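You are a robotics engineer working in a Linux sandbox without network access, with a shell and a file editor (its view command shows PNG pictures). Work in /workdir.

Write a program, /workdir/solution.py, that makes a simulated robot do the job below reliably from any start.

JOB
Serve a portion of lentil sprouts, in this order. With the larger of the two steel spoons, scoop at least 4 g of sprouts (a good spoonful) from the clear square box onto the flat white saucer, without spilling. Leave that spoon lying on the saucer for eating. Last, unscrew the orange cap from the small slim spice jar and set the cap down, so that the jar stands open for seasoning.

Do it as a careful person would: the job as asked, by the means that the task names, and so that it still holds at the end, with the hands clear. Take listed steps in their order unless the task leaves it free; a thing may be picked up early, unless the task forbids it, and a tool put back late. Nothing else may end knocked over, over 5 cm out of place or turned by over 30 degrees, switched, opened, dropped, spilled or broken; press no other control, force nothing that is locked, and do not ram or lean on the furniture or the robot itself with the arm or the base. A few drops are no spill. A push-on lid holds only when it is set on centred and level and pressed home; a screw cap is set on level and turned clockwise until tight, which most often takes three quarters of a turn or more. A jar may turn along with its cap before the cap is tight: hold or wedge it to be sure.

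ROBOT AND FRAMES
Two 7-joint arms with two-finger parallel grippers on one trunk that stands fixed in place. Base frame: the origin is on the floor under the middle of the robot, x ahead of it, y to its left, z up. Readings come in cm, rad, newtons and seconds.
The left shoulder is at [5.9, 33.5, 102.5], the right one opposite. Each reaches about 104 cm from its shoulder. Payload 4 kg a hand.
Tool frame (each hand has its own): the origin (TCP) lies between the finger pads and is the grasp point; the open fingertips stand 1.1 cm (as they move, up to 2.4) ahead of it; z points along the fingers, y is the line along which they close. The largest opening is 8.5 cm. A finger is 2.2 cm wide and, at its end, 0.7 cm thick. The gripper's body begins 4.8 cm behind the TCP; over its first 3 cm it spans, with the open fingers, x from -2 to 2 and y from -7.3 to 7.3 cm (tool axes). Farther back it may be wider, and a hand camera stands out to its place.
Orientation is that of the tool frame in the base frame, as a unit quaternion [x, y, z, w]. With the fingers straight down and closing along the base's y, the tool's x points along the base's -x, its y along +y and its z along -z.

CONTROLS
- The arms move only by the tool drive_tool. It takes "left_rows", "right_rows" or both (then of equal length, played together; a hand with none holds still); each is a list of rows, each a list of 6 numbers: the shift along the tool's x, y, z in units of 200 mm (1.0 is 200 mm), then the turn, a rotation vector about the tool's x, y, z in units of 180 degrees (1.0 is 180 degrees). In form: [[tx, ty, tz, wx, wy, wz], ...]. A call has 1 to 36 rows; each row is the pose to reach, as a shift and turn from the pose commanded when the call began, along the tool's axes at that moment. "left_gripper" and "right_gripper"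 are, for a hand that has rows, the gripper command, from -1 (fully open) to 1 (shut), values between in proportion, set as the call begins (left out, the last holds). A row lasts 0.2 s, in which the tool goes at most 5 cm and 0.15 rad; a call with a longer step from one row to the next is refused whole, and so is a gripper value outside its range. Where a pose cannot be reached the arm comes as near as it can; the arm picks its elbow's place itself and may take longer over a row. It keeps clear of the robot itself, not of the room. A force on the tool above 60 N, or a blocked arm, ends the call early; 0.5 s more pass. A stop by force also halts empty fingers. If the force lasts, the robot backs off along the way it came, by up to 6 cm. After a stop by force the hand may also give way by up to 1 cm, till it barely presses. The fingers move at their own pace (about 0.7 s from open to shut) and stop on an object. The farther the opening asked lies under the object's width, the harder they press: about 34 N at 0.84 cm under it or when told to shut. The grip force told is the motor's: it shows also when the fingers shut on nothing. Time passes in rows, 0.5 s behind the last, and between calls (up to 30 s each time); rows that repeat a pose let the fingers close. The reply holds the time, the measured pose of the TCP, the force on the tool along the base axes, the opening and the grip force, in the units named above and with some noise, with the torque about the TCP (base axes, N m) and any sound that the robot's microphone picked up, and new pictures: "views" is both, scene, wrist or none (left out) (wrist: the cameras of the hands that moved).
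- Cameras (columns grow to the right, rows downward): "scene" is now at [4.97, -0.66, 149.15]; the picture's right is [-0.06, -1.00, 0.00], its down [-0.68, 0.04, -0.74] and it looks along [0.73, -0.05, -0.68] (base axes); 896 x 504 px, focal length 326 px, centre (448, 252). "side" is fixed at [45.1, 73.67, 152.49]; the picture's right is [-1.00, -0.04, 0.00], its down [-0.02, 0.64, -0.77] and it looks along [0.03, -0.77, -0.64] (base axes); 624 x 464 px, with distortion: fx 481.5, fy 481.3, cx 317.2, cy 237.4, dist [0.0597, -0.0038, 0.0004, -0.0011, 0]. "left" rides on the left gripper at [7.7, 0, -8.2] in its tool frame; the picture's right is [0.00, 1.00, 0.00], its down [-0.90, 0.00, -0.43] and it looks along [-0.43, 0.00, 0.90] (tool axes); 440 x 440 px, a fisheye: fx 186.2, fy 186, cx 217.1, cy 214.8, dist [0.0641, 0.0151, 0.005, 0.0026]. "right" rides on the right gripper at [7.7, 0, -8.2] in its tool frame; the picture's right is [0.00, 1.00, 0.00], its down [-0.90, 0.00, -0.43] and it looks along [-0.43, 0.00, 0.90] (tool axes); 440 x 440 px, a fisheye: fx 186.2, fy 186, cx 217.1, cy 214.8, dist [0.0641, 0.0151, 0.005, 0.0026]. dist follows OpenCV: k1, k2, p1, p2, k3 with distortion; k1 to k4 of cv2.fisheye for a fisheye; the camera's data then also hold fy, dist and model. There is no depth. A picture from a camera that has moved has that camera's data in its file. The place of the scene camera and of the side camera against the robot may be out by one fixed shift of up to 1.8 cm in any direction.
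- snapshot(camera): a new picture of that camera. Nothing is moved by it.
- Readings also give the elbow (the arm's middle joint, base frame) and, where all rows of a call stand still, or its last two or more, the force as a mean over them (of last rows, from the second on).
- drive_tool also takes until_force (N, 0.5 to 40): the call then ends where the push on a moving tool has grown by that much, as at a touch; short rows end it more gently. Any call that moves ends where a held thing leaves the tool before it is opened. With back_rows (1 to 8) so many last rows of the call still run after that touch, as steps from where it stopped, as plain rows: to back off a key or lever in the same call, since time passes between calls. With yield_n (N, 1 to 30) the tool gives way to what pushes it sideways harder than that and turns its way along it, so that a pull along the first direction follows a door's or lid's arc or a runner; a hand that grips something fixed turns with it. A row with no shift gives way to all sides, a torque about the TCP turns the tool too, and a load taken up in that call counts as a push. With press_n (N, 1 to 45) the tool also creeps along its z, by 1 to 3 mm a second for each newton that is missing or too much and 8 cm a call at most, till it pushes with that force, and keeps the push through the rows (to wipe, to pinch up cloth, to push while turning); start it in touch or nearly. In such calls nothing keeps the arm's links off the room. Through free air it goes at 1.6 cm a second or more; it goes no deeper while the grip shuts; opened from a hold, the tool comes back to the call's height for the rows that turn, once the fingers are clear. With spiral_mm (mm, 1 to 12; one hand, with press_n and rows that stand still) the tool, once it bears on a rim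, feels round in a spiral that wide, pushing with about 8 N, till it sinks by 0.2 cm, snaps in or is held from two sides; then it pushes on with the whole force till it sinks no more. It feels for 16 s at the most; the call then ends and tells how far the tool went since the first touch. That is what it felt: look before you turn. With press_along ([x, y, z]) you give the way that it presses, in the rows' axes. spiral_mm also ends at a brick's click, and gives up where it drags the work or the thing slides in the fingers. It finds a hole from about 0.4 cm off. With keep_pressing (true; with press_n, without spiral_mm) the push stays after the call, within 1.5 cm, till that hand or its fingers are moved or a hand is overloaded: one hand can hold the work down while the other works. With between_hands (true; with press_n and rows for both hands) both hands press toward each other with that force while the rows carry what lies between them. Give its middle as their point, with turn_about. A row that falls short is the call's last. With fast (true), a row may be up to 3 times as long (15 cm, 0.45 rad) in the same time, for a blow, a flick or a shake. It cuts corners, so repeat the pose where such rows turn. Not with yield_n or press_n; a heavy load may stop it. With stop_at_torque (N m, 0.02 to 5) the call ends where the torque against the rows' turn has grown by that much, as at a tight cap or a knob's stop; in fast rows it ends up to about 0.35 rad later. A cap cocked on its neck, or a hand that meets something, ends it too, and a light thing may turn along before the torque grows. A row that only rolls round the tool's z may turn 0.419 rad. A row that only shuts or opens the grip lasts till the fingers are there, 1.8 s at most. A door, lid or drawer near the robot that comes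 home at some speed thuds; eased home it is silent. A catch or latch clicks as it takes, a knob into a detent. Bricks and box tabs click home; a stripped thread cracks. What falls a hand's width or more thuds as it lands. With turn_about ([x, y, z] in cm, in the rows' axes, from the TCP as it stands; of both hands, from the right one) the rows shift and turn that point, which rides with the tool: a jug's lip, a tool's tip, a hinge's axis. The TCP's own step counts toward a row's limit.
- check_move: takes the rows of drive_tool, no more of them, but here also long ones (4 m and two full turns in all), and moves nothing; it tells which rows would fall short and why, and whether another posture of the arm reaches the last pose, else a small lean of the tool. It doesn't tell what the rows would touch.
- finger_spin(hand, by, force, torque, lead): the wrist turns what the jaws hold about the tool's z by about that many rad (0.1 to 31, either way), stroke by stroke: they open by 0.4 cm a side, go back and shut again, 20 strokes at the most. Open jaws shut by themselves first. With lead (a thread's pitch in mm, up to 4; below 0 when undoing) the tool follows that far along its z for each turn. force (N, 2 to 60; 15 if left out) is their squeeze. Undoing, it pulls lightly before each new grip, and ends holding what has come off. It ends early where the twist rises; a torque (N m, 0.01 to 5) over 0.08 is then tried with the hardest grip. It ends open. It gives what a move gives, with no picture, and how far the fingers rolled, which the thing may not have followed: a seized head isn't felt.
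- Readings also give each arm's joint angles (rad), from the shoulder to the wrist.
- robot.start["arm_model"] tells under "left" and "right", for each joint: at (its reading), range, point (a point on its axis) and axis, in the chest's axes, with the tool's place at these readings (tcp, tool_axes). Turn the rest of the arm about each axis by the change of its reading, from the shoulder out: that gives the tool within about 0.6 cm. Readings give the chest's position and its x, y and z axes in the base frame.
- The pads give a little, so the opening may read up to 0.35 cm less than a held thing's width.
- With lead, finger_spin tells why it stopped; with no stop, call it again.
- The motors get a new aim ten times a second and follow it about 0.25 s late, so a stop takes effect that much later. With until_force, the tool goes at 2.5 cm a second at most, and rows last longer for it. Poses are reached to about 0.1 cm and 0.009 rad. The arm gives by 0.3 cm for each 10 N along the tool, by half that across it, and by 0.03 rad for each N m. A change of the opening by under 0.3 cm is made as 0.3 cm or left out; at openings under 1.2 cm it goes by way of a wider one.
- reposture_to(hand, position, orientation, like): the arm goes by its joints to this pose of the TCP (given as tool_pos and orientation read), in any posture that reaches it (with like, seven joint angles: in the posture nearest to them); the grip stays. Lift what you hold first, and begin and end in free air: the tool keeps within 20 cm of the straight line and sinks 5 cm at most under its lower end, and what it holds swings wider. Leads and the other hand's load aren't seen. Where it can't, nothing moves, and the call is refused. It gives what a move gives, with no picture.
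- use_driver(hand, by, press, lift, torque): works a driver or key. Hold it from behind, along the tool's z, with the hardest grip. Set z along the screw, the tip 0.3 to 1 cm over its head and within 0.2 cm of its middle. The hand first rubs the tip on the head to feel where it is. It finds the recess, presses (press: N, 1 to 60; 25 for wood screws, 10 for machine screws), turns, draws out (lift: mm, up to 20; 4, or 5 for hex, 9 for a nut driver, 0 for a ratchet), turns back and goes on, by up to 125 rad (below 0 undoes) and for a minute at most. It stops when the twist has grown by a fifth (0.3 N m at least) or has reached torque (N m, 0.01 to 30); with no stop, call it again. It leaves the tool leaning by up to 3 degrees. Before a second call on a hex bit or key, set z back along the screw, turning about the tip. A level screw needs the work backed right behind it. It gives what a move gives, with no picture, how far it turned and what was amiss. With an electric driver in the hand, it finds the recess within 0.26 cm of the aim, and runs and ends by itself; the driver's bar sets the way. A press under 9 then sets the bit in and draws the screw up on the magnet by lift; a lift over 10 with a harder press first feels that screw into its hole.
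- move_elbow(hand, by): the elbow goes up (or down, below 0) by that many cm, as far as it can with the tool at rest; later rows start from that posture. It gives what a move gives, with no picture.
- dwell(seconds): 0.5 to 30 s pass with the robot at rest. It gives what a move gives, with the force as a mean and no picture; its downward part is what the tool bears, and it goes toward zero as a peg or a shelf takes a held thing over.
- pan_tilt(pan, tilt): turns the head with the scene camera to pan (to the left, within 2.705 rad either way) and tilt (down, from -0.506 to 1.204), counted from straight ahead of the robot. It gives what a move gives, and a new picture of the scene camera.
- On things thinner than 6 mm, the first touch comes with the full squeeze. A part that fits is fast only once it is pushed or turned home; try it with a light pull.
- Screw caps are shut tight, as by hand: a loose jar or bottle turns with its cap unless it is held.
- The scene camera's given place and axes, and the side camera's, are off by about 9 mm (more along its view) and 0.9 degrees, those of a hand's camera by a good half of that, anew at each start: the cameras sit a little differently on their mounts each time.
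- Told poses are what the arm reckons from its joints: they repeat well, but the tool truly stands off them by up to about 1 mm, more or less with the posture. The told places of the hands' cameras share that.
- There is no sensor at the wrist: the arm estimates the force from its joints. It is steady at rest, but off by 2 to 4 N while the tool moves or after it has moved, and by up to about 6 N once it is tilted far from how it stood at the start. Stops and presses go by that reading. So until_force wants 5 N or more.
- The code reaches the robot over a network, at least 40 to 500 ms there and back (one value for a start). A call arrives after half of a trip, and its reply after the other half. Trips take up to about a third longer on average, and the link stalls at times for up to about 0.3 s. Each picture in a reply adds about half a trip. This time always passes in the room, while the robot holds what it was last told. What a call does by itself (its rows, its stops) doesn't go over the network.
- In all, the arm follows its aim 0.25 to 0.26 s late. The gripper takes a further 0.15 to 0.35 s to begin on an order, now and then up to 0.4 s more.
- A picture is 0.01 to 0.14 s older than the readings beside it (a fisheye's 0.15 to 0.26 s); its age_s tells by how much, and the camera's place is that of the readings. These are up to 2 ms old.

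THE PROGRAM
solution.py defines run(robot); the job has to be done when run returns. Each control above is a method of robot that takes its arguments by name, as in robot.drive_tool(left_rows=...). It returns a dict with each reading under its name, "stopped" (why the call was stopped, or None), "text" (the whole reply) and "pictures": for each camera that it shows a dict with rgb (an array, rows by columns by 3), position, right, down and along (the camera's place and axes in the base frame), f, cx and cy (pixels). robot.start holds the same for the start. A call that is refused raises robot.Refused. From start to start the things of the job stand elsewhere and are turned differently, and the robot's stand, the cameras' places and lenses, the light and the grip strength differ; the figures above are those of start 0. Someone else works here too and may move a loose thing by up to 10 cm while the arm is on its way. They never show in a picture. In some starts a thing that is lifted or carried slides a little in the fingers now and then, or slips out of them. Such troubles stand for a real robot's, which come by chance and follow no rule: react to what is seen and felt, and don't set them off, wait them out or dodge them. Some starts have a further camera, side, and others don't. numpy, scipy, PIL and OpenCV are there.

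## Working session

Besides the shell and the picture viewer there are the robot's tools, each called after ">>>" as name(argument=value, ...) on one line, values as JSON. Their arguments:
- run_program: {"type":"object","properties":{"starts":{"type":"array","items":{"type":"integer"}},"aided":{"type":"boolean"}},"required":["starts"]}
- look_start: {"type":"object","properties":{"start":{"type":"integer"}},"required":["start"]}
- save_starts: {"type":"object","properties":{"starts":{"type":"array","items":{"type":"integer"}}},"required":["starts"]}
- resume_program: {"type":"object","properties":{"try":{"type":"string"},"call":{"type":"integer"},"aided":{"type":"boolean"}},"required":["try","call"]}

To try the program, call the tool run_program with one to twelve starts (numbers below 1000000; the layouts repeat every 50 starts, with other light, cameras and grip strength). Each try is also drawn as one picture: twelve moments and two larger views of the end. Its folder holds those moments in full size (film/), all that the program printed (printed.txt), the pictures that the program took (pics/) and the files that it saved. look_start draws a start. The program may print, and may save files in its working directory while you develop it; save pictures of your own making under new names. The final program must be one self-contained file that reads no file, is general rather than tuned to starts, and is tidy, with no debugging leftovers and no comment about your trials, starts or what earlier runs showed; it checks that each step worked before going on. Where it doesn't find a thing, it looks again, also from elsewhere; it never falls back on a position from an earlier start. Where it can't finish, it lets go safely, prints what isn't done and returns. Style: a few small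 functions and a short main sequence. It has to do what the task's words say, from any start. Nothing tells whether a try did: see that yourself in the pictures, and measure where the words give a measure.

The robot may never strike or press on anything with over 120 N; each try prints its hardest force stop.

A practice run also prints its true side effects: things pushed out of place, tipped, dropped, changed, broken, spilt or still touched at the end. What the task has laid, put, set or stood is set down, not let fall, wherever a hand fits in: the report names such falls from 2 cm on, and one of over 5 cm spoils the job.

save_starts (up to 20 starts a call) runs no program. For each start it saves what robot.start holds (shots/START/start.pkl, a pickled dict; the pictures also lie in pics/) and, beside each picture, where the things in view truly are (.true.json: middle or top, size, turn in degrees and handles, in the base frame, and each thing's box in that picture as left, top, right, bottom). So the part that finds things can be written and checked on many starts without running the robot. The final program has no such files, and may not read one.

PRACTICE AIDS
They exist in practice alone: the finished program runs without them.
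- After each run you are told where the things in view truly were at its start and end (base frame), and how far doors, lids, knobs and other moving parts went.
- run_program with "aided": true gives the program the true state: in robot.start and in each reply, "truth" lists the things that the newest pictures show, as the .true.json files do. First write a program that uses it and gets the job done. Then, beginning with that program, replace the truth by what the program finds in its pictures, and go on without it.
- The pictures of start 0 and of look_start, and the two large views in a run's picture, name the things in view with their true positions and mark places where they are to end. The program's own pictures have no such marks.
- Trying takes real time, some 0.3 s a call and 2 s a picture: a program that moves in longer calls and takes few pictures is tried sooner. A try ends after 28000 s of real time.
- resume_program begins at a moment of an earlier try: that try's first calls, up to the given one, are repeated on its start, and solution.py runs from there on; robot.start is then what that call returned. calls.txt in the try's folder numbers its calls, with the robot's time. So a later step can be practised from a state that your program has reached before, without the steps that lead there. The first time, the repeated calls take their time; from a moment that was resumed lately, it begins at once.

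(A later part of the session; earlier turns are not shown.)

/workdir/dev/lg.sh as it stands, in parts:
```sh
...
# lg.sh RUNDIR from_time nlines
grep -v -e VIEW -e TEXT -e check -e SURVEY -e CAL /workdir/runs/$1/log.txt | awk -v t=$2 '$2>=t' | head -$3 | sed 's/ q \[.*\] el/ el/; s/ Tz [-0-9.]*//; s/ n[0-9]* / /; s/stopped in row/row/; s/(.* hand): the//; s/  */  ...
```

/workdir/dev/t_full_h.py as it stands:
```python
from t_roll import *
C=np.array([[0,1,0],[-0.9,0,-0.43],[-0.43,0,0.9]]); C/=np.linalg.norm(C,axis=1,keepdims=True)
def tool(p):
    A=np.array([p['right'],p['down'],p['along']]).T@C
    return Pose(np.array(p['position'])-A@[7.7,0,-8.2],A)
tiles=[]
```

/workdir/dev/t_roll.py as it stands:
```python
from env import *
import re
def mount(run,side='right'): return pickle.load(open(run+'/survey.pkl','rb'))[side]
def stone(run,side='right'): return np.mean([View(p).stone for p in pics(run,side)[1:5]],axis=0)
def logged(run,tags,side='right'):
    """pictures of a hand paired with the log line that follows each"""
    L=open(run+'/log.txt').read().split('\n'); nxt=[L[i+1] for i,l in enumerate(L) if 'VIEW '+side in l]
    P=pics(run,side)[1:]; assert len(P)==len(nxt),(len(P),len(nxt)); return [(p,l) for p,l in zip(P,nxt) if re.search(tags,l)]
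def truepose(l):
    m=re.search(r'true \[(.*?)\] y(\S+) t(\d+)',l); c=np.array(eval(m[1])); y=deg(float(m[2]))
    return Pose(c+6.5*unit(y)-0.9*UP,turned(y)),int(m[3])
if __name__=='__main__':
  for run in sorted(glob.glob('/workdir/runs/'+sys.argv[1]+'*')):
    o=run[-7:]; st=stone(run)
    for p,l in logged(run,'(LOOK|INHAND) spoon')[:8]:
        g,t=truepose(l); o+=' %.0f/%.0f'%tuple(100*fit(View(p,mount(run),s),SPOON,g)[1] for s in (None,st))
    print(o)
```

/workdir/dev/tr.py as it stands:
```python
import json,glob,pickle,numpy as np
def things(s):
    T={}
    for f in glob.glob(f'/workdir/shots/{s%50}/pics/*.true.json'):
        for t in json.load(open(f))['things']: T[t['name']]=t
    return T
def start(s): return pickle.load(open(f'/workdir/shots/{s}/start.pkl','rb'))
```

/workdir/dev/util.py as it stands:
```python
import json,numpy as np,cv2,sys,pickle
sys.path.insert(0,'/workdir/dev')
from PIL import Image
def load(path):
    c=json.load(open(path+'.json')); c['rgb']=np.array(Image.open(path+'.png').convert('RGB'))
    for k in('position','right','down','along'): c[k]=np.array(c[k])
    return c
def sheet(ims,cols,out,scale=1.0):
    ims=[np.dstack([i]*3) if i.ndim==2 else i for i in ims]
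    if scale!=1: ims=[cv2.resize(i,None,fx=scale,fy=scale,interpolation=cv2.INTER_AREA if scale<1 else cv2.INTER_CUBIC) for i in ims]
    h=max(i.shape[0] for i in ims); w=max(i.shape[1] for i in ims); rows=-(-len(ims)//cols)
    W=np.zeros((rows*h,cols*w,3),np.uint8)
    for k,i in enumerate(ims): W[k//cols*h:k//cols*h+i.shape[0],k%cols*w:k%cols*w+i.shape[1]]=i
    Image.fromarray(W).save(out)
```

```bash
cd /workdir && for r in 023_start31 024_start34 024_start87 028_start103 028_start125; do echo == $r; grep -e "PLAN drag" -e "PLAN spoon" -e "LOOK spoon" -e "SURVEY spoon" -e PRESSED runs/$r/log.txt | grep -B2 -A6 "PLAN drag" | head -16 | cut -c1-130; done; echo; grep -h "PLAN spoon" runs/0{20,22}_*/log.txt | awk '{print $5,$6,$7,$8,$9,$10,$11,$12}' | sort | uniq -c | sort -rn | head -30
```

```text
== 023_start31
 38  81.6 LOOK spoon off 0.1 true [44.6, -27.9, 90.9] y-146.0 t0 err [0.14 0.03 0.  ] -1deg r1.17 n1 
143 288.2 SURVEY spoon true [41.0, -5.6, 95.8] y40.0 t19 err [ 4.05 -4.18 -4.9 ] -33deg
143 288.2 PLAN drag [-10.51  -0.84   2.63] [-0.24  0.42 -0.88] -60 [ 1.55 -5.8   0.  ]
145 309.7 LOOK spoon off inf true [41.0, -5.6, 95.8] y40.0 t19 err [ 4.05 -4.18 -4.9 ] -33deg r0.26 n7 
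146 309.7 LOOK spoon off inf true [41.0, -5.6, 95.8] y40.0 t19 err [ 4.05 -4.18 -4.9 ] -33deg r0.18 n7 
148 313.1 LOOK spoon off inf true [41.1, -5.6, 95.8] y40.0 t19 err [ 3.95 -4.18 -4.9 ] -33deg r0.22 n7 
== 024_start34
 38  76.0 LOOK spoon off 0.0 true [57.4, -17.0, 90.9] y-92.0 t0 err [-0.07  0.07  0.  ] -1deg r1.07 n1 
 77 133.4 SURVEY spoon true [47.5, -5.6, 90.9] y-15.0 t0 err [-0.   -0.03  0.  ] 0deg
 77 133.4 PLAN drag [-11.    -0.97   2.63] [-0.    0.48 -0.88] -90 [-0. -6.  0.]
 79 156.9 LOOK spoon off 0.2 true [47.5, -5.6, 90.9] y-15.0 t0 err [-0.05  0.09  0.  ] 1deg r0.86 n1 
 81 158.5 LOOK spoon off 0.1 true [47.5, -5.6, 90.9] y-15.0 t0 err [-0.03  0.04  0.  ] 1deg r0.39 n7 
 86 167.1 PRESSED
 87 168.4 PLAN spoon [-10.97   0.     2.63] [ 0.48 -0.   -0.88] None
 89 172.6 LOOK spoon off 6.2 true [47.5, -5.8, 90.9] y-15.0 t17 err [-0.25  0.01  0.  ] -1deg r0.68 n7 
 89 172.6 PLAN drag [-11.    -0.44   2.58] [-0.    0.25 -0.97] -90 [-0. -6.  0.]
 91 177.8 LOOK spoon off 0.2 true [47.5, -5.8, 90.9] y-15.0 t17 err [-0.13  0.08  0.  ] -1deg r0.59 n7 
 93 180.2 LOOK spoon off 0.1 true [47.5, -5.8, 90.9] y-15.0 t17 err [-0.19  0.13  0.  ] -1deg r0.64 n1 
 98 188.0 PRESSED
 99 189.4 PLAN spoon [-10.97   0.     2.63] [ 0.48 -0.   -0.88] None
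101 193.4 LOOK spoon off inf true [47.6, -6.4, 90.9] y-13.0 t17 err [-0.29 -5.27  0.  ] -3deg r0.13 n7 
102 193.4 LOOK spoon off 5.9 true [47.6, -6.4, 90.9] y-13.0 t17 err [-0.13  0.4   0.  ] -5deg r0.49 n7 
102 193.4 PLAN drag [-11.    -0.44   2.58] [-0.    0.25 -0.97] -90 [-0. -6.  0.]
== 024_start87
 86 165.9 PRESSED
 88 167.1 LOOK spoon off 16.0 true [46.8, -17.2, 90.9] y42.0 t0 err [-0.9  -0.44  0.  ] 166deg r0.52 n7 
 89 169.4 PLAN drag [-8.5  -0.    2.38] [ 0.  0. -1.] 150 [ 5.8  -1.55  0.  ]
 91 172.6 LOOK spoon off 16.0 true [46.8, -17.2, 90.9] y42.0 t0 err [-0.07 -0.07  0.  ] -1deg r0.51 n7 
 91 172.6 PLAN drag [-8.5   0.    2.38] [-0. -0. -1.] -60 [ 5.8  -1.55  0.  ]
 93 175.0 LOOK spoon off 0.2 true [46.8, -17.2, 90.9] y42.0 t0 err [-0.01 -0.09  0.  ] 0deg r0.64 n1 
 95 176.6 LOOK spoon off 0.1 true [46.8, -17.2, 90.9] y42.0 t0 err [-0.05 -0.12  0.  ] 0deg r0.96 n1 
100 184.6 PRESSED
101 186.0 PLAN spoon [-10.97   0.     2.63] [ 0.48 -0.   -0.88] None
103 189.2 LOOK spoon off 0.7 true [52.0, -18.6, 90.9] y44.0 t17 err [-0.03  0.01  0.  ] -1deg r0.69 n1 
105 190.8 LOOK spoon off 0.1 true [52.0, -18.6, 90.9] y44.0 t17 err [-0.   -0.01  0.  ] -1deg r0.88 n1 
--
159 284.2 PRESSED
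161 285.4 LOOK spoon off 15.6 true [46.2, -13.0, 91.0] y32.0 t177 err [-1.9  -1.14 -0.1 ] 173deg r0.50 n7 
162 287.9 PLAN drag [-8.5  -0.    2.38] [ 0.  0. -1.] 150 [6. 0. 0.]
164 290.9 LOOK spoon off 15.5 true [46.2, -13.0, 91.0] y32.0 t177 err [ 0.27  0.06 -0.1 ] -4deg r0.53 n7 
== 028_start103
 27  44.4 SURVEY spoon true [45.8, -41.4, 90.9] y162.0 t0 err [ 0.1  -0.05  0.  ] 2deg
 27  44.4 PLAN drag [-8.5 -0.   2.4] [-0.  0. -1.] -90 [1.55 5.8  0.  ]
 29  68.0 LOOK spoon off 0.4 true [45.8, -41.4, 90.9] y162.0 t0 err [ 0.41 -0.24  0.  ] 0deg r0.70 n1 
 31  69.7 LOOK spoon off 0.4 true [45.8, -41.4, 90.9] y162.0 t0 err [ 0.   -0.14  0.  ] 0deg r1.22 n1 
 33  73.1 PRESSED
 35  76.8 PLAN spoon [-7.    0.    2.38] [ 0. -0. -1.] (array([ 54., -44.,  90.]), -82)
 37  80.2 LOOK spoon off 1.1 true [47.1, -36.4, 90.9] y167.0 t17 err [ 0.11 -0.03  0.  ] -1deg r1.19 n1 
 39  81.8 LOOK spoon off 0.1 true [47.1, -36.4, 90.9] y167.0 t17 err [ 0.06 -0.08  0.  ] -1deg r1.15 n1 
== 028_start125
 27  48.2 SURVEY spoon true [50.9, -32.8, 90.9] y175.0 t0 err [0.04 0.06 0.  ] 1deg
 27  48.2 PLAN drag [-8.5 -0.   2.4] [-0.  0. -1.] -90 [0. 6. 0.]
 29  72.7 LOOK spoon off 0.2 true [50.9, -32.8, 90.9] y175.0 t0 err [ 0.12 -0.02  0.  ] 1deg r0.77 n1 
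 31  74.6 LOOK spoon off inf true [49.1, -40.7, 90.9] y-171.0 t4 err [1.92 7.88 0.  ] -13deg r0.10 n7 
 33  77.3 LOOK spoon off inf true [49.1, -40.8, 90.9] y-171.0 t0 err [1.92 7.98 0.  ] -13deg r0.04 n7 
 35  79.9 LOOK spoon off 9.4 true [49.1, -40.8, 90.9] y-171.0 t0 err [1.11 0.28 0.  ] 1deg r0.61 n7 
 35  79.9 PLAN drag [-8.5 -0.   2.4] [ 0.  0. -1.] 120 [ 4.24 -4.24  0.  ]
 37  85.6 LOOK spoon off 0.5 true [49.1, -40.8, 90.9] y-171.0 t0 err [0.83 0.12 0.  ] -1deg r0.43 n8 
 39  88.4 LOOK spoon off inf true [49.1, -40.8, 90.9] y-171.0 t0 err [0.83 0.12 0.  ] -1deg r0.39 n7 
 41  90.9 LOOK spoon off 0.1 true [49.1, -40.8, 90.9] y-171.0 t0 err [0.74 0.14 0.  ] -1deg r0.55 n8 
 41  90.9 PLAN drag [-8.5 -0.   2.4] [-0.  0. -1.] -150 [4.24 4.24 0.  ]
 43  95.6 LOOK spoon off 0.8 true [49.1, -40.8, 90.9] y-171.0 t0 err [-0.05 -0.04  0.  ] -0deg r0.66 n1 
 45  97.6 LOOK spoon off inf true [49.1, -40.8, 90.9] y-171.0 t0 err [-0.05 -0.04  0.  ] -0deg r0.26 n7 
 47 100.3 LOOK spoon off 0.1 true [49.1, -40.8, 90.9] y-171.0 t0 err [-0.04 -0.06  0.  ] 0deg r0.59 n8 
 47 100.3 PLAN drag [-8.5 -0.   2.4] [-0.  0. -1.] -150 [4.24 4.24 0.  ]
 49 102.9 LOOK spoon off 0.2 true [49.1, -40.8, 90.9] y-171.0 t0 err [ 0.15 -0.02  0.  ] 0deg r0.60 n1 

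     60 [-9.97 0. 2.63] [ 0.48 -0. -0.88] None
      9 [-10.97 0. 2.63] [ 0.48 -0. -0.88] None
      3 [-9.79 0. 2.63] [ 0.41 -0. -0.91] None
      2 [-8.94 0. 2.58] [ 0.25 -0. -0.97] (array([54.,
      2 [-8.94 0. 2.58] [ 0.25 -0. -0.97] (array([
      2 [-8.5 0. 2.38] [ 0. -0. -1.] (array([
      1 [-9.05 0.43 2.95] [ 0.25 -0.19 -0.95] (array([
      1 [-8.5 0.39 2.75] [ 0. -0.2 -0.98] (array([
      1 [-8.5 -0.39 2.75] [ 0. 0.2 -0.98] (array([
      1 [-8.06 0. 2.58] [-0.25 -0. -0.97] (array([ 70.,
      1 [-7.44 0. 2.58] [ 0.25 -0. -0.97] (array([
      1 [-7. -0.39 2.75] [ 0. 0.2 -0.98] (array([
```

```bash
cd /workdir && for f in $(grep -l -E "PLAN spoon \[[-0-9. ]*\] \[ *-?[0-9.]+ +-?0\.(19|2|29|3)[0-9]* " runs/0{17,20,22}_*/log.txt); do echo == $f; grep -v -e VIEW -e check $f | grep -A14 -m1 -E "PLAN spoon \[[-0-9. ]*\] \[ *-?[0-9.]+ +-?0\.(19|2|29|3)[0-9]* " | sed 's/ q \[.*\] el/ el/; s/ Tz [-0-9.]*//; s/  */ /g' | cut -c1-120; done
```

```text
== runs/017_start10/log.txt
 28 47.9 PLAN spoon [-7. -0.39 2.75] [ 0. 0.2 -0.98] (array([ 70., -24., 90.]), 8)
 29 78.3 go r 16 [ 76.43 -22.48 101.77] w 2.81 F [-2. -0. 1.] el 127 
 30 78.3 LOOK spoon off 0.3 true [76.8, -22.8, 90.9] y-102.0 t0 err [-0. -0. 0.] 0deg r0.59 n7 
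 31 81.1 go r 5 [ 76.51 -22.22 95.26] w 2.81 F [-1. -1. 1.] el 127 
 32 81.1 LOOK spoon off 0.2 true [76.8, -22.8, 90.9] y-102.0 t0 err [-0.02 0.14 0. ] 0deg r0.75 n1 
 33 82.5 go r 3 [ 76.51 -22.11 92.76] w 2.81 F [-2. -3. 1.] el 127 
 34 82.5 LOOK spoon off 0.2 true [76.8, -22.8, 90.9] y-102.0 t0 err [-0.11 0.04 0. ] 1deg r0.41 n7 
 35 85.4 go r 3 [ 76.53 -22.12 92.77] w 0.86 F [-2. -3. 1.] el 127 
 36 86.6 go r 3 [ 76.53 -22.11 95.83] w 0.86 F [-1. 0. 2.] el 127 
 37 90.8 go r 18 [ 63.04 -25.28 95.82] w 0.86 F [-2. -1. 1.] el 134 
 38 91.8 go r 2 [ 63.01 -25.27 94.58] w 0.86 F [-2. -1. 2.] el 133 
 39 94.3 go r 10 [ 63.04 -25.33 92.78] w 0.86 F [-2. -1. 2.] el 133 stopped in row 10 (right hand): the force on the too
 40 95.9 go r 3 [ 63.04 -25.33 92.78] w 2.57 F [-1. -1. 1.] el 133 
 41 97.3 go r 4 [ 63.08 -25.3 96.76] w 2.57 F [ 0. -2. 0.] el 134 
 42 98.5 go r 3 [ 63.06 -25.35 101.04] w 2.57 F [-1. -2. 1.] el 134 
== runs/017_start33/log.txt
 28 46.8 PLAN spoon [-9.05 0.43 2.95] [ 0.25 -0.19 -0.95] (array([ 46., -40., 90.]), -59)
 29 64.5 go r 28 [ 42.18 -34.88 101.94] w 2.81 F [-2. 0. -0.] el 141 
 30 64.5 LOOK spoon off inf true [39.4, -34.8, 90.9] y-174.0 t0 err [0.26 0.1 0. ] -1deg r0.04 n7 
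 31 64.5 LOOK spoon off inf true [39.4, -34.8, 90.9] y-174.0 t0 err [0.26 0.1 0. ] -1deg r0.08 n7 
 32 68.5 go r 4 [ 42.22 -34.9 107.99] w 2.81 F [-0. -0. 1.] el 142 
 33 68.5 LOOK spoon off inf true [39.4, -34.8, 90.9] y-174.0 t0 err [0.26 0.1 0. ] -1deg r0.14 n7 
 34 68.5 SEARCH spoon true [39.4, -34.8, 90.9] y-174.0 t0 err [0.32 1.07 0. ] 1deg
 34 68.5 PLAN spoon [-9.05 0.43 2.95] [ 0.25 -0.19 -0.95] (array([ 46., -40., 90.]), -59)
 35 74.3 go r 3 [ 42.27 -33.83 101.96] w 2.81 F [-0. 0. 0.] el 141 
 36 74.3 LOOK spoon off inf true [39.4, -34.8, 90.9] y-174.0 t0 err [0.32 1.07 0. ] 1deg r0.25 n7 
 37 74.3 LOOK spoon off inf true [39.4, -34.8, 90.9] y-174.0 t0 err [0.32 1.07 0. ] 1deg r0.17 n7 
 38 78.4 go r 4 [ 42.29 -33.89 107.98] w 2.81 F [ 0. -0. -0.] el 142 
 39 78.4 LOOK spoon off inf true [39.4, -34.8, 90.9] y-174.0 t0 err [0.32 1.07 0. ] 1deg r0.00 n7 
 40 78.4 SEARCH spoon true [39.4, -34.8, 90.9] y-174.0 t0 err [0.31 1.08 0. ] 1deg
 40 78.4 PLAN spoon [-9.05 0.43 2.95] [ 0.25 -0.19 -0.95] (array([ 46., -40., 90.]), -59)
== runs/020_start10/log.txt
 28 47.8 PLAN spoon [-7. -0.39 2.75] [ 0. 0.2 -0.98] (array([ 70., -24., 90.]), 8)
 29 71.9 go r 16 [ 76.45 -22.43 101.72] w 2.81 F [-3. -2. 2.] el 126 
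 30 71.9 LOOK spoon off 0.3 true [76.8, -22.8, 90.9] y-102.0 t0 err [0.03 0.05 0. ] 1deg r0.76 n1 
 31 73.7 go r 5 [ 76.55 -22.1 95.31] w 2.81 F [-2. 1. 1.] el 127 
 32 73.7 LOOK spoon off 0.1 true [76.8, -22.8, 90.9] y-102.0 t0 err [-0.03 0.16 0. ] 1deg r0.84 n1 
 33 75.0 go r 3 [ 76.51 -22.03 92.83] w 2.81 F [-0. -1. 1.] el 127 
 34 75.0 LOOK spoon off 0.1 true [76.8, -22.8, 90.9] y-102.0 t0 err [0.02 0.17 0. ] 1deg r0.91 n1 
 35 76.9 go r 3 [ 76.51 -22.04 92.85] w 0.86 F [-0. -1. 2.] el 127 
 36 78.1 go r 3 [ 76.48 -22.1 95.74] w 0.86 F [-2. 0. -1.] el 127 
 37 82.1 go r 17 [ 63.19 -25.42 95.74] w 0.86 F [ 0. -1. 1.] el 134 
 38 83.1 go r 2 [ 63.2 -25.41 95.73] w 0.86 F [ 0. -2. 1.] el 134 
 39 85.9 go r 12 [ 63.19 -25.47 92.82] w 0.86 F [-1. -2. 2.] el 133 stopped in row 11 (right hand): the force on the too
 40 87.5 go r 3 [ 63.19 -25.45 92.82] w 2.57 F [-2. -2. 2.] el 133 
 41 88.9 go r 4 [ 63.18 -25.39 96.84] w 2.57 F [-1. -3. -0.] el 134 
 42 90.1 go r 3 [ 63.14 -25.43 101.02] w 2.57 F [-1. -1. -0.] el 135 
== runs/020_start33/log.txt
 28 46.6 PLAN spoon [-9.05 0.43 2.95] [ 0.25 -0.19 -0.95] (array([ 46., -40., 90.]), -59)
 29 61.9 go r 28 [ 42.16 -34.87 101.91] w 2.81 F [ 1. 0. -1.] el 142 
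 30 61.9 LOOK spoon off 0.3 true [39.4, -34.8, 90.9] y-174.0 t0 err [-0.04 0.04 0. ] -1deg r0.79 n1 
 31 63.8 go r 5 [ 41.94 -35.01 95.41] w 2.81 F [ 0. -1. 1.] el 140 
 32 63.8 LOOK spoon off 0.2 true [39.4, -34.8, 90.9] y-174.0 t0 err [0.16 0.06 0. ] -0deg r0.85 n1 
 33 65.2 go r 3 [ 42.11 -34.9 92.93] w 2.81 F [-0. -2. 0.] el 140 
 34 65.2 LOOK spoon off 0.4 true [39.4, -34.8, 90.9] y-174.0 t0 err [0.59 0.05 0. ] -0deg r0.98 n1 
 35 67.3 go r 3 [ 42.11 -34.9 92.92] w 0.96 F [-0. -1. 0.] el 140 
 36 68.5 go r 3 [ 42.16 -34.93 95.95] w 0.96 F [-0. -1. 1.] el 140 
 37 73.1 go r 20 [ 41.93 -32.48 95.95] w 0.96 F [ 1. -1. -0.] el 143 
 38 74.2 go r 2 [ 41.93 -32.48 95.94] w 0.96 F [ 1. -1. -0.] el 143 
 39 76.9 go r 12 [ 41.92 -32.39 92.9 ] w 0.96 F [ 0. -1. 2.] el 142 stopped in row 11 (right hand): the force on the too
 40 78.6 go r 3 [ 41.92 -32.39 92.9 ] w 2.73 F [ 0. -1. 1.] el 142 
 41 80.0 go r 4 [ 41.88 -32.34 96.95] w 2.73 F [ 1. -2. -0.] el 143 
 42 81.2 go r 3 [ 41.93 -32.38 100.97] w 2.73 F [ 0. -1. -1.] el 143 
== runs/022_start13/log.txt
 33 64.9 PLAN spoon [-8.5 0.39 2.75] [ 0. -0.2 -0.98] (array([ 54., -12., 90.]), 24)
 34 73.0 go r 36 [ 52.07 -13.44 101.76] w 2.84 F [-2. 2. 0.] el 139 
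 35 75.6 go r 10 [ 51.94 -14.86 101.79] w 2.84 F [-3. 1. -1.] el 139 
 36 75.6 LOOK spoon off 0.3 true [50.1, -15.3, 90.9] y-153.0 t17 err [ 0.09 -0.01 0. ] -0deg r0.85 n1 
 37 77.3 go r 5 [ 52.17 -14.78 95.24] w 2.84 F [-2. -0. 0.] el 138 
 38 77.3 LOOK spoon off 0.1 true [50.1, -15.3, 90.9] y-153.0 t17 err [ 0.17 -0.01 0. ] -0deg r0.72 n1 
 39 78.7 go r 3 [ 52.26 -14.72 92.77] w 2.84 F [-1. 1. 0.] el 137 
 40 78.7 LOOK spoon off 0.2 true [50.1, -15.3, 90.9] y-153.0 t17 err [ 0.05 -0.09 0. ] -1deg r0.77 n1 
 41 80.8 go r 3 [ 52.24 -14.72 92.79] w 0.29 F [-2. 2. 1.] el 137 
 41 80.8 TROUBLE the right hand has shut to 0.29 cm
 43 83.2 go l 3 [ 29.97 49.96 113.95] w 8.53 F [-0. -1. 0.] el 145 
 44 84.2 go l 2 [ 30.06 49.98 114.05] w 8.53 F [-0. 0. 0.] el 144 
 46 86.9 go r 3 [ 52.24 -14.72 92.78] w 2.02 F [-1. 2. -0.] el 137 
 47 88.9 go r 7 [ 52.23 -14.74 106.01] w 2.02 F [-0. 0. -1.] el 139 
 48 95.1 go r 28 [ 30.04 -50.07 114.09] w 2.02 F [ 0. -0. -1.] el 144 
== runs/022_start25/log.txt
 28 44.5 PLAN spoon [-8.5 -0.39 2.75] [ 0. 0.2 -0.98] (array([ 58., -40., 90.]), -32)
 29 58.7 go r 27 [ 52.97 -32.45 101.67] w 2.76 F [ 0. -1. -1.] el 130 
 30 58.7 LOOK spoon off 0.3 true [50.9, -32.8, 90.9] y175.0 t0 err [0.17 0.01 0. ] 0deg r1.16 n1 
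 31 60.3 go r 5 [ 53.13 -32.59 95.21] w 2.76 F [-1. -1. 1.] el 128 
 32 60.3 LOOK spoon off 0.1 true [50.9, -32.8, 90.9] y175.0 t0 err [0.07 0.09 0. ] 0deg r1.15 n1 
 33 61.6 go r 3 [ 52.98 -32.5 92.73] w 2.76 F [ 1. -1. 0.] el 127 
 34 61.6 LOOK spoon off 0.1 true [50.9, -32.8, 90.9] y175.0 t0 err [0. 0.12 0. ] 0deg r1.03 n1 
 35 63.3 go r 3 [ 52.99 -32.5 92.77] w 0.96 F [ 1. -1. 1.] el 127 
 36 64.4 go r 3 [ 53. -32.48 95.75] w 0.96 F [ 0. -2. -1.] el 128 
 37 72.2 go r 36 [ 50.85 -35.42 95.74] w 0.96 F [-1. -1. 0.] el 139 
 38 74.0 go r 6 [ 50.58 -35.76 95.72] w 0.96 F [-2. 1. -1.] el 140 
 39 76.6 go r 12 [ 50.65 -35.76 92.75] w 0.96 F [-3. -0. 2.] el 139 stopped in row 11 (right hand): the force on the too
 40 78.2 go r 3 [ 50.56 -35.77 92.76] w 2.73 F [-2. 1. 2.] el 139 
 41 79.7 go r 4 [ 50.52 -35.79 96.72] w 2.73 F [-2. 2. 0.] el 140 
 42 80.8 go r 3 [ 50.56 -35.76 101.02] w 2.73 F [-1. 1. -0.] el 141 
```

```bash
cd /workdir && cat dev/t_stray.py; grep -v -e check -e SURVEY -e CAL runs/028_start134/log.txt | awk '$2>=85 && $2<=195' | grep -e LOOK -e SEEN -e GRAMS -e FULL -e PRE -e POST -e TROUBLE -e MOVED -e PLAN | cut -c1-170; ls runs/028_start134/film
```

```text
from t_roll import *
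# t_stray.py RUN t0 t1 : colour-boosted pictures
run='/workdir/runs/'+sys.argv[1]; tiles=[]; st=stone(run)
for p,l in logged(run,sys.argv[4] if len(sys.argv)>4 else '.'):
    if float(sys.argv[2])<=float(l.split()[1])<=float(sys.argv[3]):
        v=View(p,mount(run),st); im=np.ascontiguousarray(p['rgb']).astype(np.uint8).copy(); im[(v.warm>.22)&(v.clear>0)]=(255,0,0); im=cv2.resize(im[30:330,40:420],None,fx=1.3,fy=1.3); cv2.putText(im,' '.join(l.split()[1:3]),(5,380),0,.5,(255,255,0),1); tiles.append(im)
tiles=tiles[:6]
while len(tiles)%3: tiles.append(tiles[0]*0)
cv2.imwrite('/tmp/a.png',np.vstack([np.hstack(tiles[i:i+3]) for i in range(0,len(tiles),3)])[...,::-1])
 40  87.4 LOOK sprout box off 0.4 true [49.4, 5.6, 93.3] y-1.0 t0 err [-0.05  0.08  0.  ] r0.84 n1 | held [3.29 0.09 3.79] t10
 42  89.2 LOOK sprout box off 0.6 true [49.4, 5.6, 93.3] y-1.0 t0 err [-0.49 -0.36  0.  ] r0.89 n1 | held [3.18 0.02 3.85] t42
 44  90.6 LOOK sprout box off 0.4 true [49.4, 5.6, 93.3] y-1.0 t0 err [-0.8  -0.66  0.  ] r0.90 n1 | held [3.23 0.01 3.84] t42
 53 104.5 FULL True 11
 53 104.5 PLAN saucer 23 lean 35
 55 107.9 LOOK saucer off 0.1 true [50.3, 25.7, 90.9] y-179.0 t0 err [-0.16 -0.1   0.  ] r0.48 n8 | held [ 3.23 -0.11  3.74] t11
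 57 109.3 LOOK saucer off 0.1 true [50.3, 25.7, 90.9] y-179.0 t0 err [-0.19 -0.23  0.  ] r0.60 n1 | held [ 3.3  -0.03  3.73] t7
 58 109.3 SEEN full_spoon w 1.08 dip -2 pitch -8 true [44.2, 23.2, 95.6] y23.0 t7 err [-0.12 -0.19  0.09] 0deg
 58 109.3 PLAN saucer 23 lean 32
 62 123.7 GRAMS sprouts area 6.9 [43.7, 27.7, 97.0] 23.0
 63 124.9 PLAN sprout box 42 lean -13
 65 128.7 LOOK sprout box off 1.0 true [49.4, 5.6, 93.3] y-1.0 t0 err [-0.02 -0.02  0.  ] r0.92 n1 | held [2.84 0.01 3.96] t14
 67 130.5 LOOK sprout box off 0.5 true [49.4, 5.6, 93.3] y-1.0 t0 err [-0.42 -0.26  0.  ] r0.80 n1 | held [ 2.9  -0.    4.02] t46
 69 131.8 LOOK sprout box off 0.2 true [49.4, 5.6, 93.3] y-1.0 t0 err [-0.42 -0.09  0.  ] r0.93 n1 | held [2.86 0.05 4.03] t46
 78 145.9 FULL True 7
 78 145.9 PLAN saucer 23 lean 35
 80 149.3 LOOK saucer off 0.1 true [50.3, 25.7, 90.9] y-179.0 t0 err [-0.21 -0.14  0.  ] r0.51 n8 | held [ 2.46 -0.18  4.04] t5
 82 150.7 LOOK saucer off 0.1 true [50.3, 25.7, 90.9] y-179.0 t0 err [-0.18 -0.21  0.  ] r0.72 n1 | held [ 2.45 -0.09  4.1 ] t5
 83 150.7 SEEN full_spoon w 1.04 dip 8 pitch 2 true [44.1, 23.1, 94.9] y23.0 t5 err [-0.01 -0.1   0.05] 0deg
 83 150.7 PLAN saucer 23 lean 43
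 87 164.2 GRAMS sprouts area 15.4 [43.4, 27.5, 97.0] 23.0
 88 165.5 PLAN saucer 23 lean 26
 90 166.9 LOOK saucer off 0.1 true [50.3, 25.7, 90.9] y-179.0 t0 err [-0.25 -0.16  0.  ] r0.83 n1 | held [ 1.78 -0.1   4.22] t17
 92 168.1 LOOK saucer off 0.1 true [50.3, 25.7, 90.9] y-179.0 t0 err [-0.21 -0.23  0.  ] r0.92 n1 | held [ 1.74 -0.06  4.2 ] t17
 93 168.1 SEEN empty_spoon w 1.01 dip 16 pitch 19 true [44.5, 25.3, 95.2] y23.0 t17 err [ 0.1  -0.02 -0.02] 0deg
 93 168.1 PLAN saucer 23 lean 42
 96 172.1 PRE [44.7, 25.3, 92.0] 23.0 5
 98 173.7 POST [44.5, 25.7, 91.8] 29.0 4
101 176.7 GRAMS steel area 9.9 [44.5, 25.7, 91.8] 29.0
102 177.8 PLAN jar 76 room 4.1
104 181.4 LOOK spice jar off 0.2 true [74.2, 32.6, 99.4] y62.0 t0 err [ 0.07 -0.12  0.  ] r0.72 n1 
106 183.0 LOOK spice jar off 0.4 true [74.2, 32.6, 99.4] y62.0 t0 err [ 0.08 -0.47  0.  ] r0.78 n1 
108 184.5 LOOK spice jar off 0.1 true [74.2, 32.6, 99.4] y62.0 t0 err [ 0.07 -0.39  0.  ] r0.82 n1 
109 186.6 PLAN cap [46.27 40.21 92.3 ] 120 work [68.27 26.21] 86 h 1
00_0s.png
01_20s.png
02_35s.png
03_71s.png
04_92s.png
05_103s.png
06_129s.png
07_146s.png
08_174s.png
09_208s.png
10_231s.png
11_265s.png
```

```bash
cd /workdir/dev && python3 t_stray.py 028_start134 145 177 'FULL|SEEN|GRAMS|POST|LOOK saucer' ; ls ../runs/028_start134/pics | tail -30 | tr '\n' ' '
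```

```text
106_right.json 106_right.png 107_right.json 107_right.png 114_right.json 114_right.png 118_right.json 118_right.png 120_right.json 120_right.png 121_right.json 121_right.png 125_right.json 125_right.png 128_right.json 128_right.png 131_right.json 131_right.png 135_right.json 135_right.png 138_right.json 138_right.png 140_right.json 140_right.png 147_right.json 147_right.png 175_left.json 175_left.png 188_right.json 188_right.png 
```

View /workdir/runs/028_start134/film/11_265s.png

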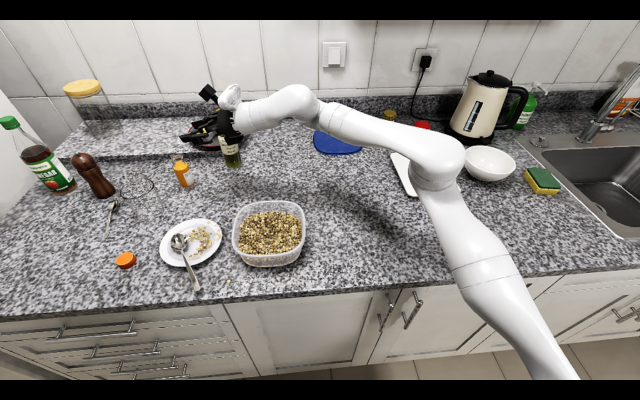

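View /tmp/a.png

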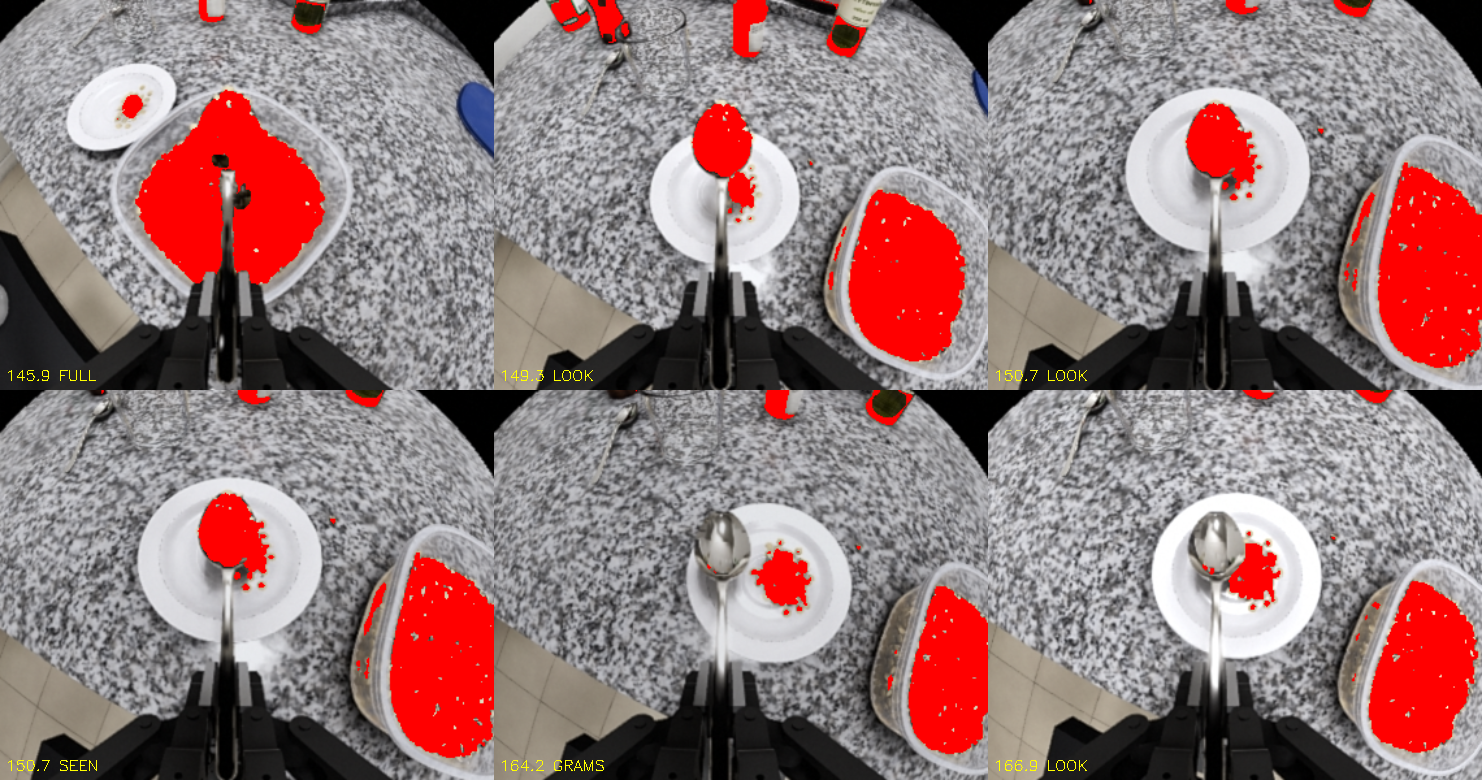

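```bash
cd /workdir/runs/028_start134/film && python3 -c "
import cv2,numpy as np
t=[]
for f in ['03_71s','07_146s','09_208s','11_265s']:
    im=cv2.imread(f+'.png')[180:310,140:320]; t.append(cv2.resize(im,None,fx=4,fy=4,interpolation=cv2.INTER_CUBIC))
cv2.imwrite('/tmp/a.png',np.vstack([np.hstack(t[:2]),np.hstack(t[2:])]))"
```

```text
(no output)
```

View /tmp/a.png

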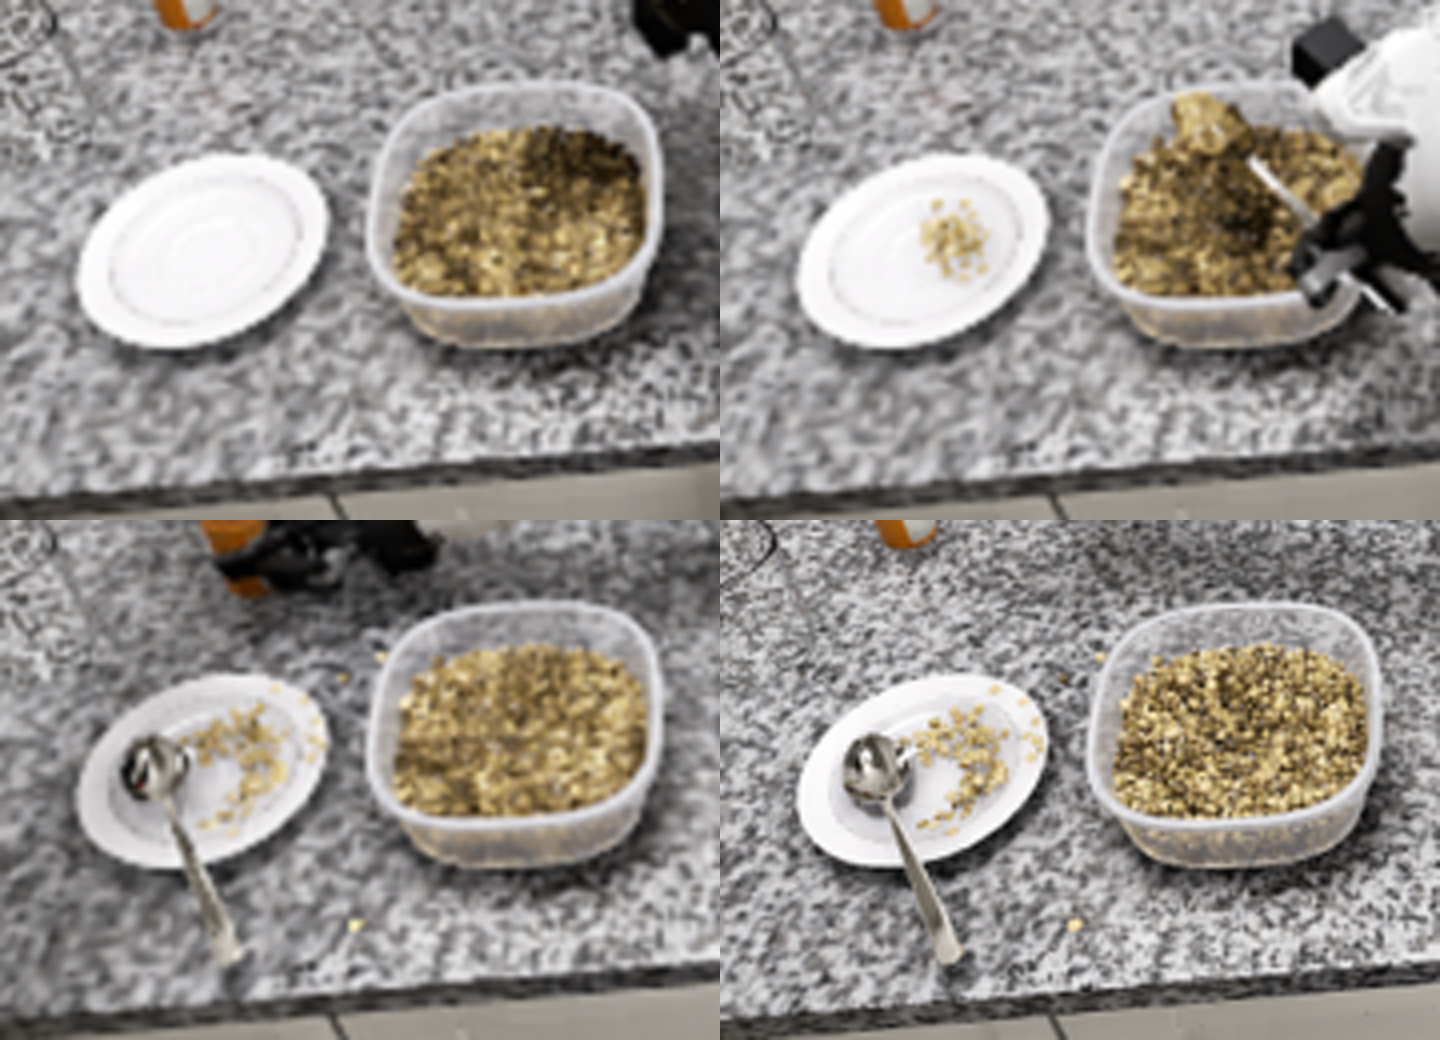

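```bash
cd /workdir/dev && cat t_seq.py; python3 t_seq.py 028_start134 163 177 3; grep -v -e check runs 2>/dev/null; awk '$2>=167 && $2<=177' ../runs/028_start134/log.txt | grep -v VIEW | cut -c1-150
```

```text
from t_roll import *
# t_seq.py RUN t0 t1 [cols] : the right hand's pictures in a time span
run='/workdir/runs/'+sys.argv[1]; tiles=[]; cols=int(sys.argv[4]) if len(sys.argv)>4 else 4
for p,l in logged(run,'.'):
    if float(sys.argv[2])<=float(l.split()[1])<=float(sys.argv[3]):
        im=np.ascontiguousarray(p['rgb'][0:340,40:400]).astype(np.uint8); cv2.putText(im,' '.join(l.split()[1:3]),(5,335),0,.5,(255,255,0),1); tiles.append(im)
tiles=tiles[:12]
while len(tiles)%cols: tiles.append(tiles[0]*0)
cv2.imwrite('/tmp/a.png',np.vstack([np.hstack(tiles[i:i+cols]) for i in range(0,len(tiles),cols)])[...,::-1])
 91 168.1   go r 3 [41.37 23.96 98.21] w 1.01 F [-3. -0.  2.] Tz -0.25 q [ 0.28  0.94 -0.85] el 135  
 92 168.1 LOOK saucer off 0.1 true [50.3, 25.7, 90.9] y-179.0 t0 err [-0.21 -0.23  0.  ] r0.92 n1 | held [ 1.74 -0.06  4.2 ] t17
 93 168.1 SEEN empty_spoon w 1.01 dip 16 pitch 19 true [44.5, 25.3, 95.2] y23.0 t17 err [ 0.1  -0.02 -0.02] 0deg
 93 168.1 PLAN saucer 23 lean 42
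 94 170.1   go r 6 [40.96 23.69 95.67] w 1.01 F [-1.  0.  1.] Tz -0.42 q [ 0.57  0.53 -1.26] el 136  
 95 172.1   go r 7 [40.93 23.7  93.91] w 1.01 F [-1.  0.  1.] Tz -0.37 q [ 0.58  0.49 -1.29] el 135  
 96 172.1 PRE [44.7, 25.3, 92.0] 23.0 5
 97 173.7   go r 3 [40.93 23.7  93.92] w 2.39 F [-1.  0.  1.] Tz -0.39 q [ 0.58  0.49 -1.29] el 135  
 98 173.7 POST [44.5, 25.7, 91.8] 29.0 4
 99 175.6   go r 6 [40.92 23.66 97.95] w 2.39 F [-2.  1. -1.] Tz -0.62 q [ 0.55  0.59 -1.22] el 137  
100 176.7   go r 3 [ 40.96  23.6  103.9 ] w 2.39 F [-2.  1. -0.] Tz -0.54 q [ 0.51  0.73 -1.11] el 138  
101 176.7 GRAMS steel area 9.9 [44.5, 25.7, 91.8] 29.0
```

View /tmp/a.png

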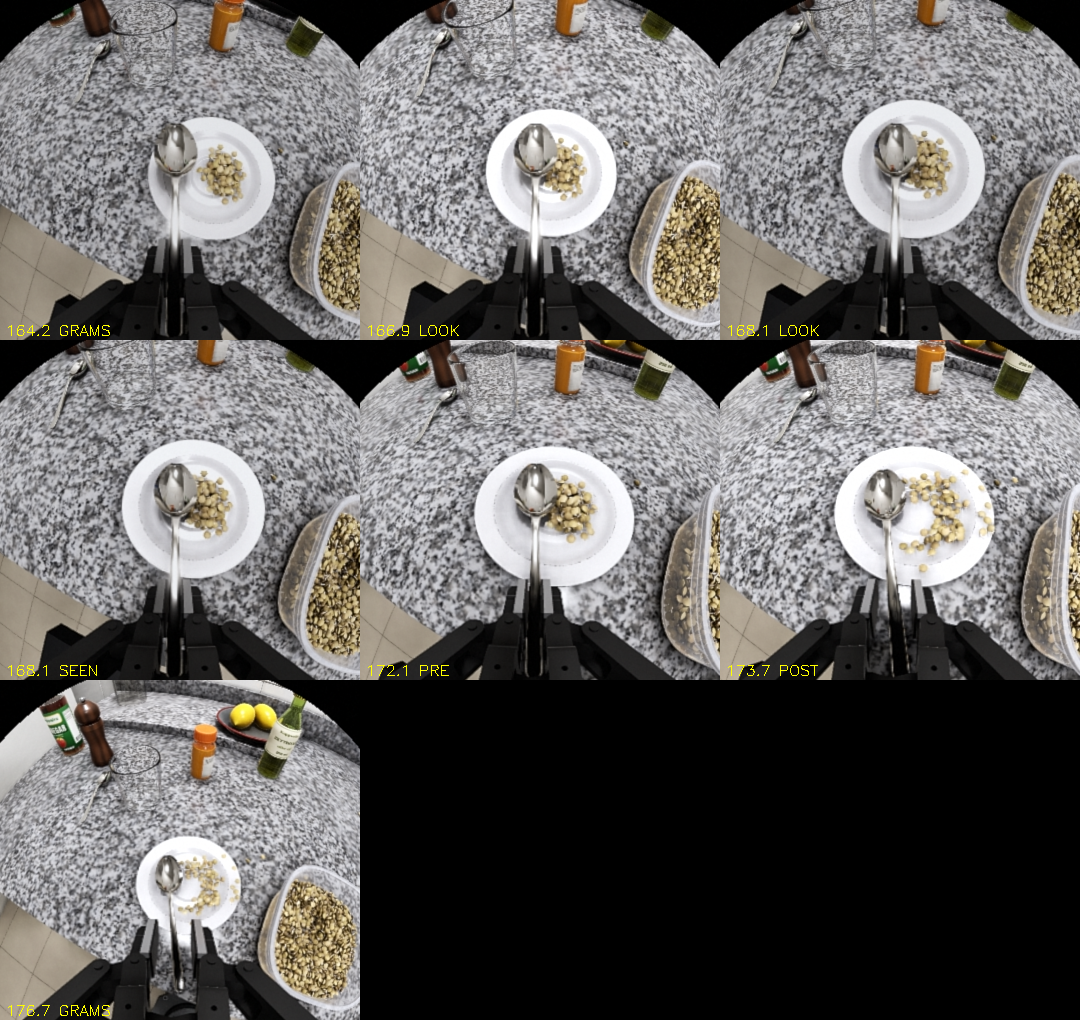

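```bash
cd /workdir/dev; cat t_heap.py; cat t_roll.py | head -40; cat env.py
```

```text
from t_roll import *
from t_full_h import tool
tiles=[]
for pat in sys.argv[1:]:
  for run in sorted(glob.glob('/workdir/runs/'+pat+'*')):
    try: st=stone(run); L=logged(run,'GRAMS|LOOK saucer')
    except Exception as e: continue
    for i,(p,l) in enumerate(L):
        if 'GRAMS' in l:
            if int(L[i-1][1].split()[-1][1:])>90: break
            c=np.array(eval(re.search(r'true \[(.*?)\]',L[i-1][1])[1])); v=View(p,mount(run),st); h=tool(p).heading
            P=(grid((0,0),(8,8),.1,.9)[::-1,::-1]@turned(h).T)+[c[0],c[1],0]
            im=np.nan_to_num(v.sample(v.rgb,P)).astype(np.uint8).copy(); w=(v.sample(v.warm,P)>.27)&(np.linalg.norm((P-c)[...,:2],axis=2)<7)
            d=distance_transform_edt(w)*.1; m=np.argwhere(w).mean(0)
            cv2.putText(im,'%s %.1f/%.1f'%(run[-2:],w.sum()*.01,(d>.6).sum()*.01),(3,155),0,.45,(255,0,0),1); cv2.ellipse(im,(80-18,80-15),(19,29),0,0,360,(0,0,255),1)
            tiles.append(im); break
while len(tiles)%8: tiles.append(tiles[0]*0)
cv2.imwrite('/tmp/a.png',np.vstack([np.hstack(tiles[i:i+8]) for i in range(0,len(tiles),8)])[...,::-1])
from env import *
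import re
def mount(run,side='right'): return pickle.load(open(run+'/survey.pkl','rb'))[side]
def stone(run,side='right'): return np.mean([View(p).stone for p in pics(run,side)[1:5]],axis=0)
def logged(run,tags,side='right'):
    """pictures of a hand paired with the log line that follows each"""
    L=open(run+'/log.txt').read().split('\n'); nxt=[L[i+1] for i,l in enumerate(L) if 'VIEW '+side in l]
    P=pics(run,side)[1:]; assert len(P)==len(nxt),(len(P),len(nxt)); return [(p,l) for p,l in zip(P,nxt) if re.search(tags,l)]
def truepose(l):
    m=re.search(r'true \[(.*?)\] y(\S+) t(\d+)',l); c=np.array(eval(m[1])); y=deg(float(m[2]))
    return Pose(c+6.5*unit(y)-0.9*UP,turned(y)),int(m[3])
if __name__=='__main__':
  for run in sorted(glob.glob('/workdir/runs/'+sys.argv[1]+'*')):
    o=run[-7:]; st=stone(run)
    for p,l in logged(run,'(LOOK|INHAND) spoon')[:8]:
        g,t=truepose(l); o+=' %.0f/%.0f'%tuple(100*fit(View(p,mount(run),s),SPOON,g)[1] for s in (None,st))
    print(o)
import sys,glob,json,pickle,time,os
sys.path.insert(0,'/workdir/dev')
from util import load,sheet
from tr import things,start
import numpy as np, warnings
warnings.filterwarnings('ignore')
np.set_printoptions(precision=2,suppress=True,linewidth=170)
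for f in sorted(glob.glob('/workdir/src/[a-z]_*.py')): exec(compile(open(f).read(),f,'exec'))
RUNS=sorted(glob.glob('/workdir/runs/010_*')+glob.glob('/workdir/runs/011_*'))
def pics(run,side): return [load(f[:-4]) for f in sorted(glob.glob(f'{run}/pics/*_{side}.png'))]
```

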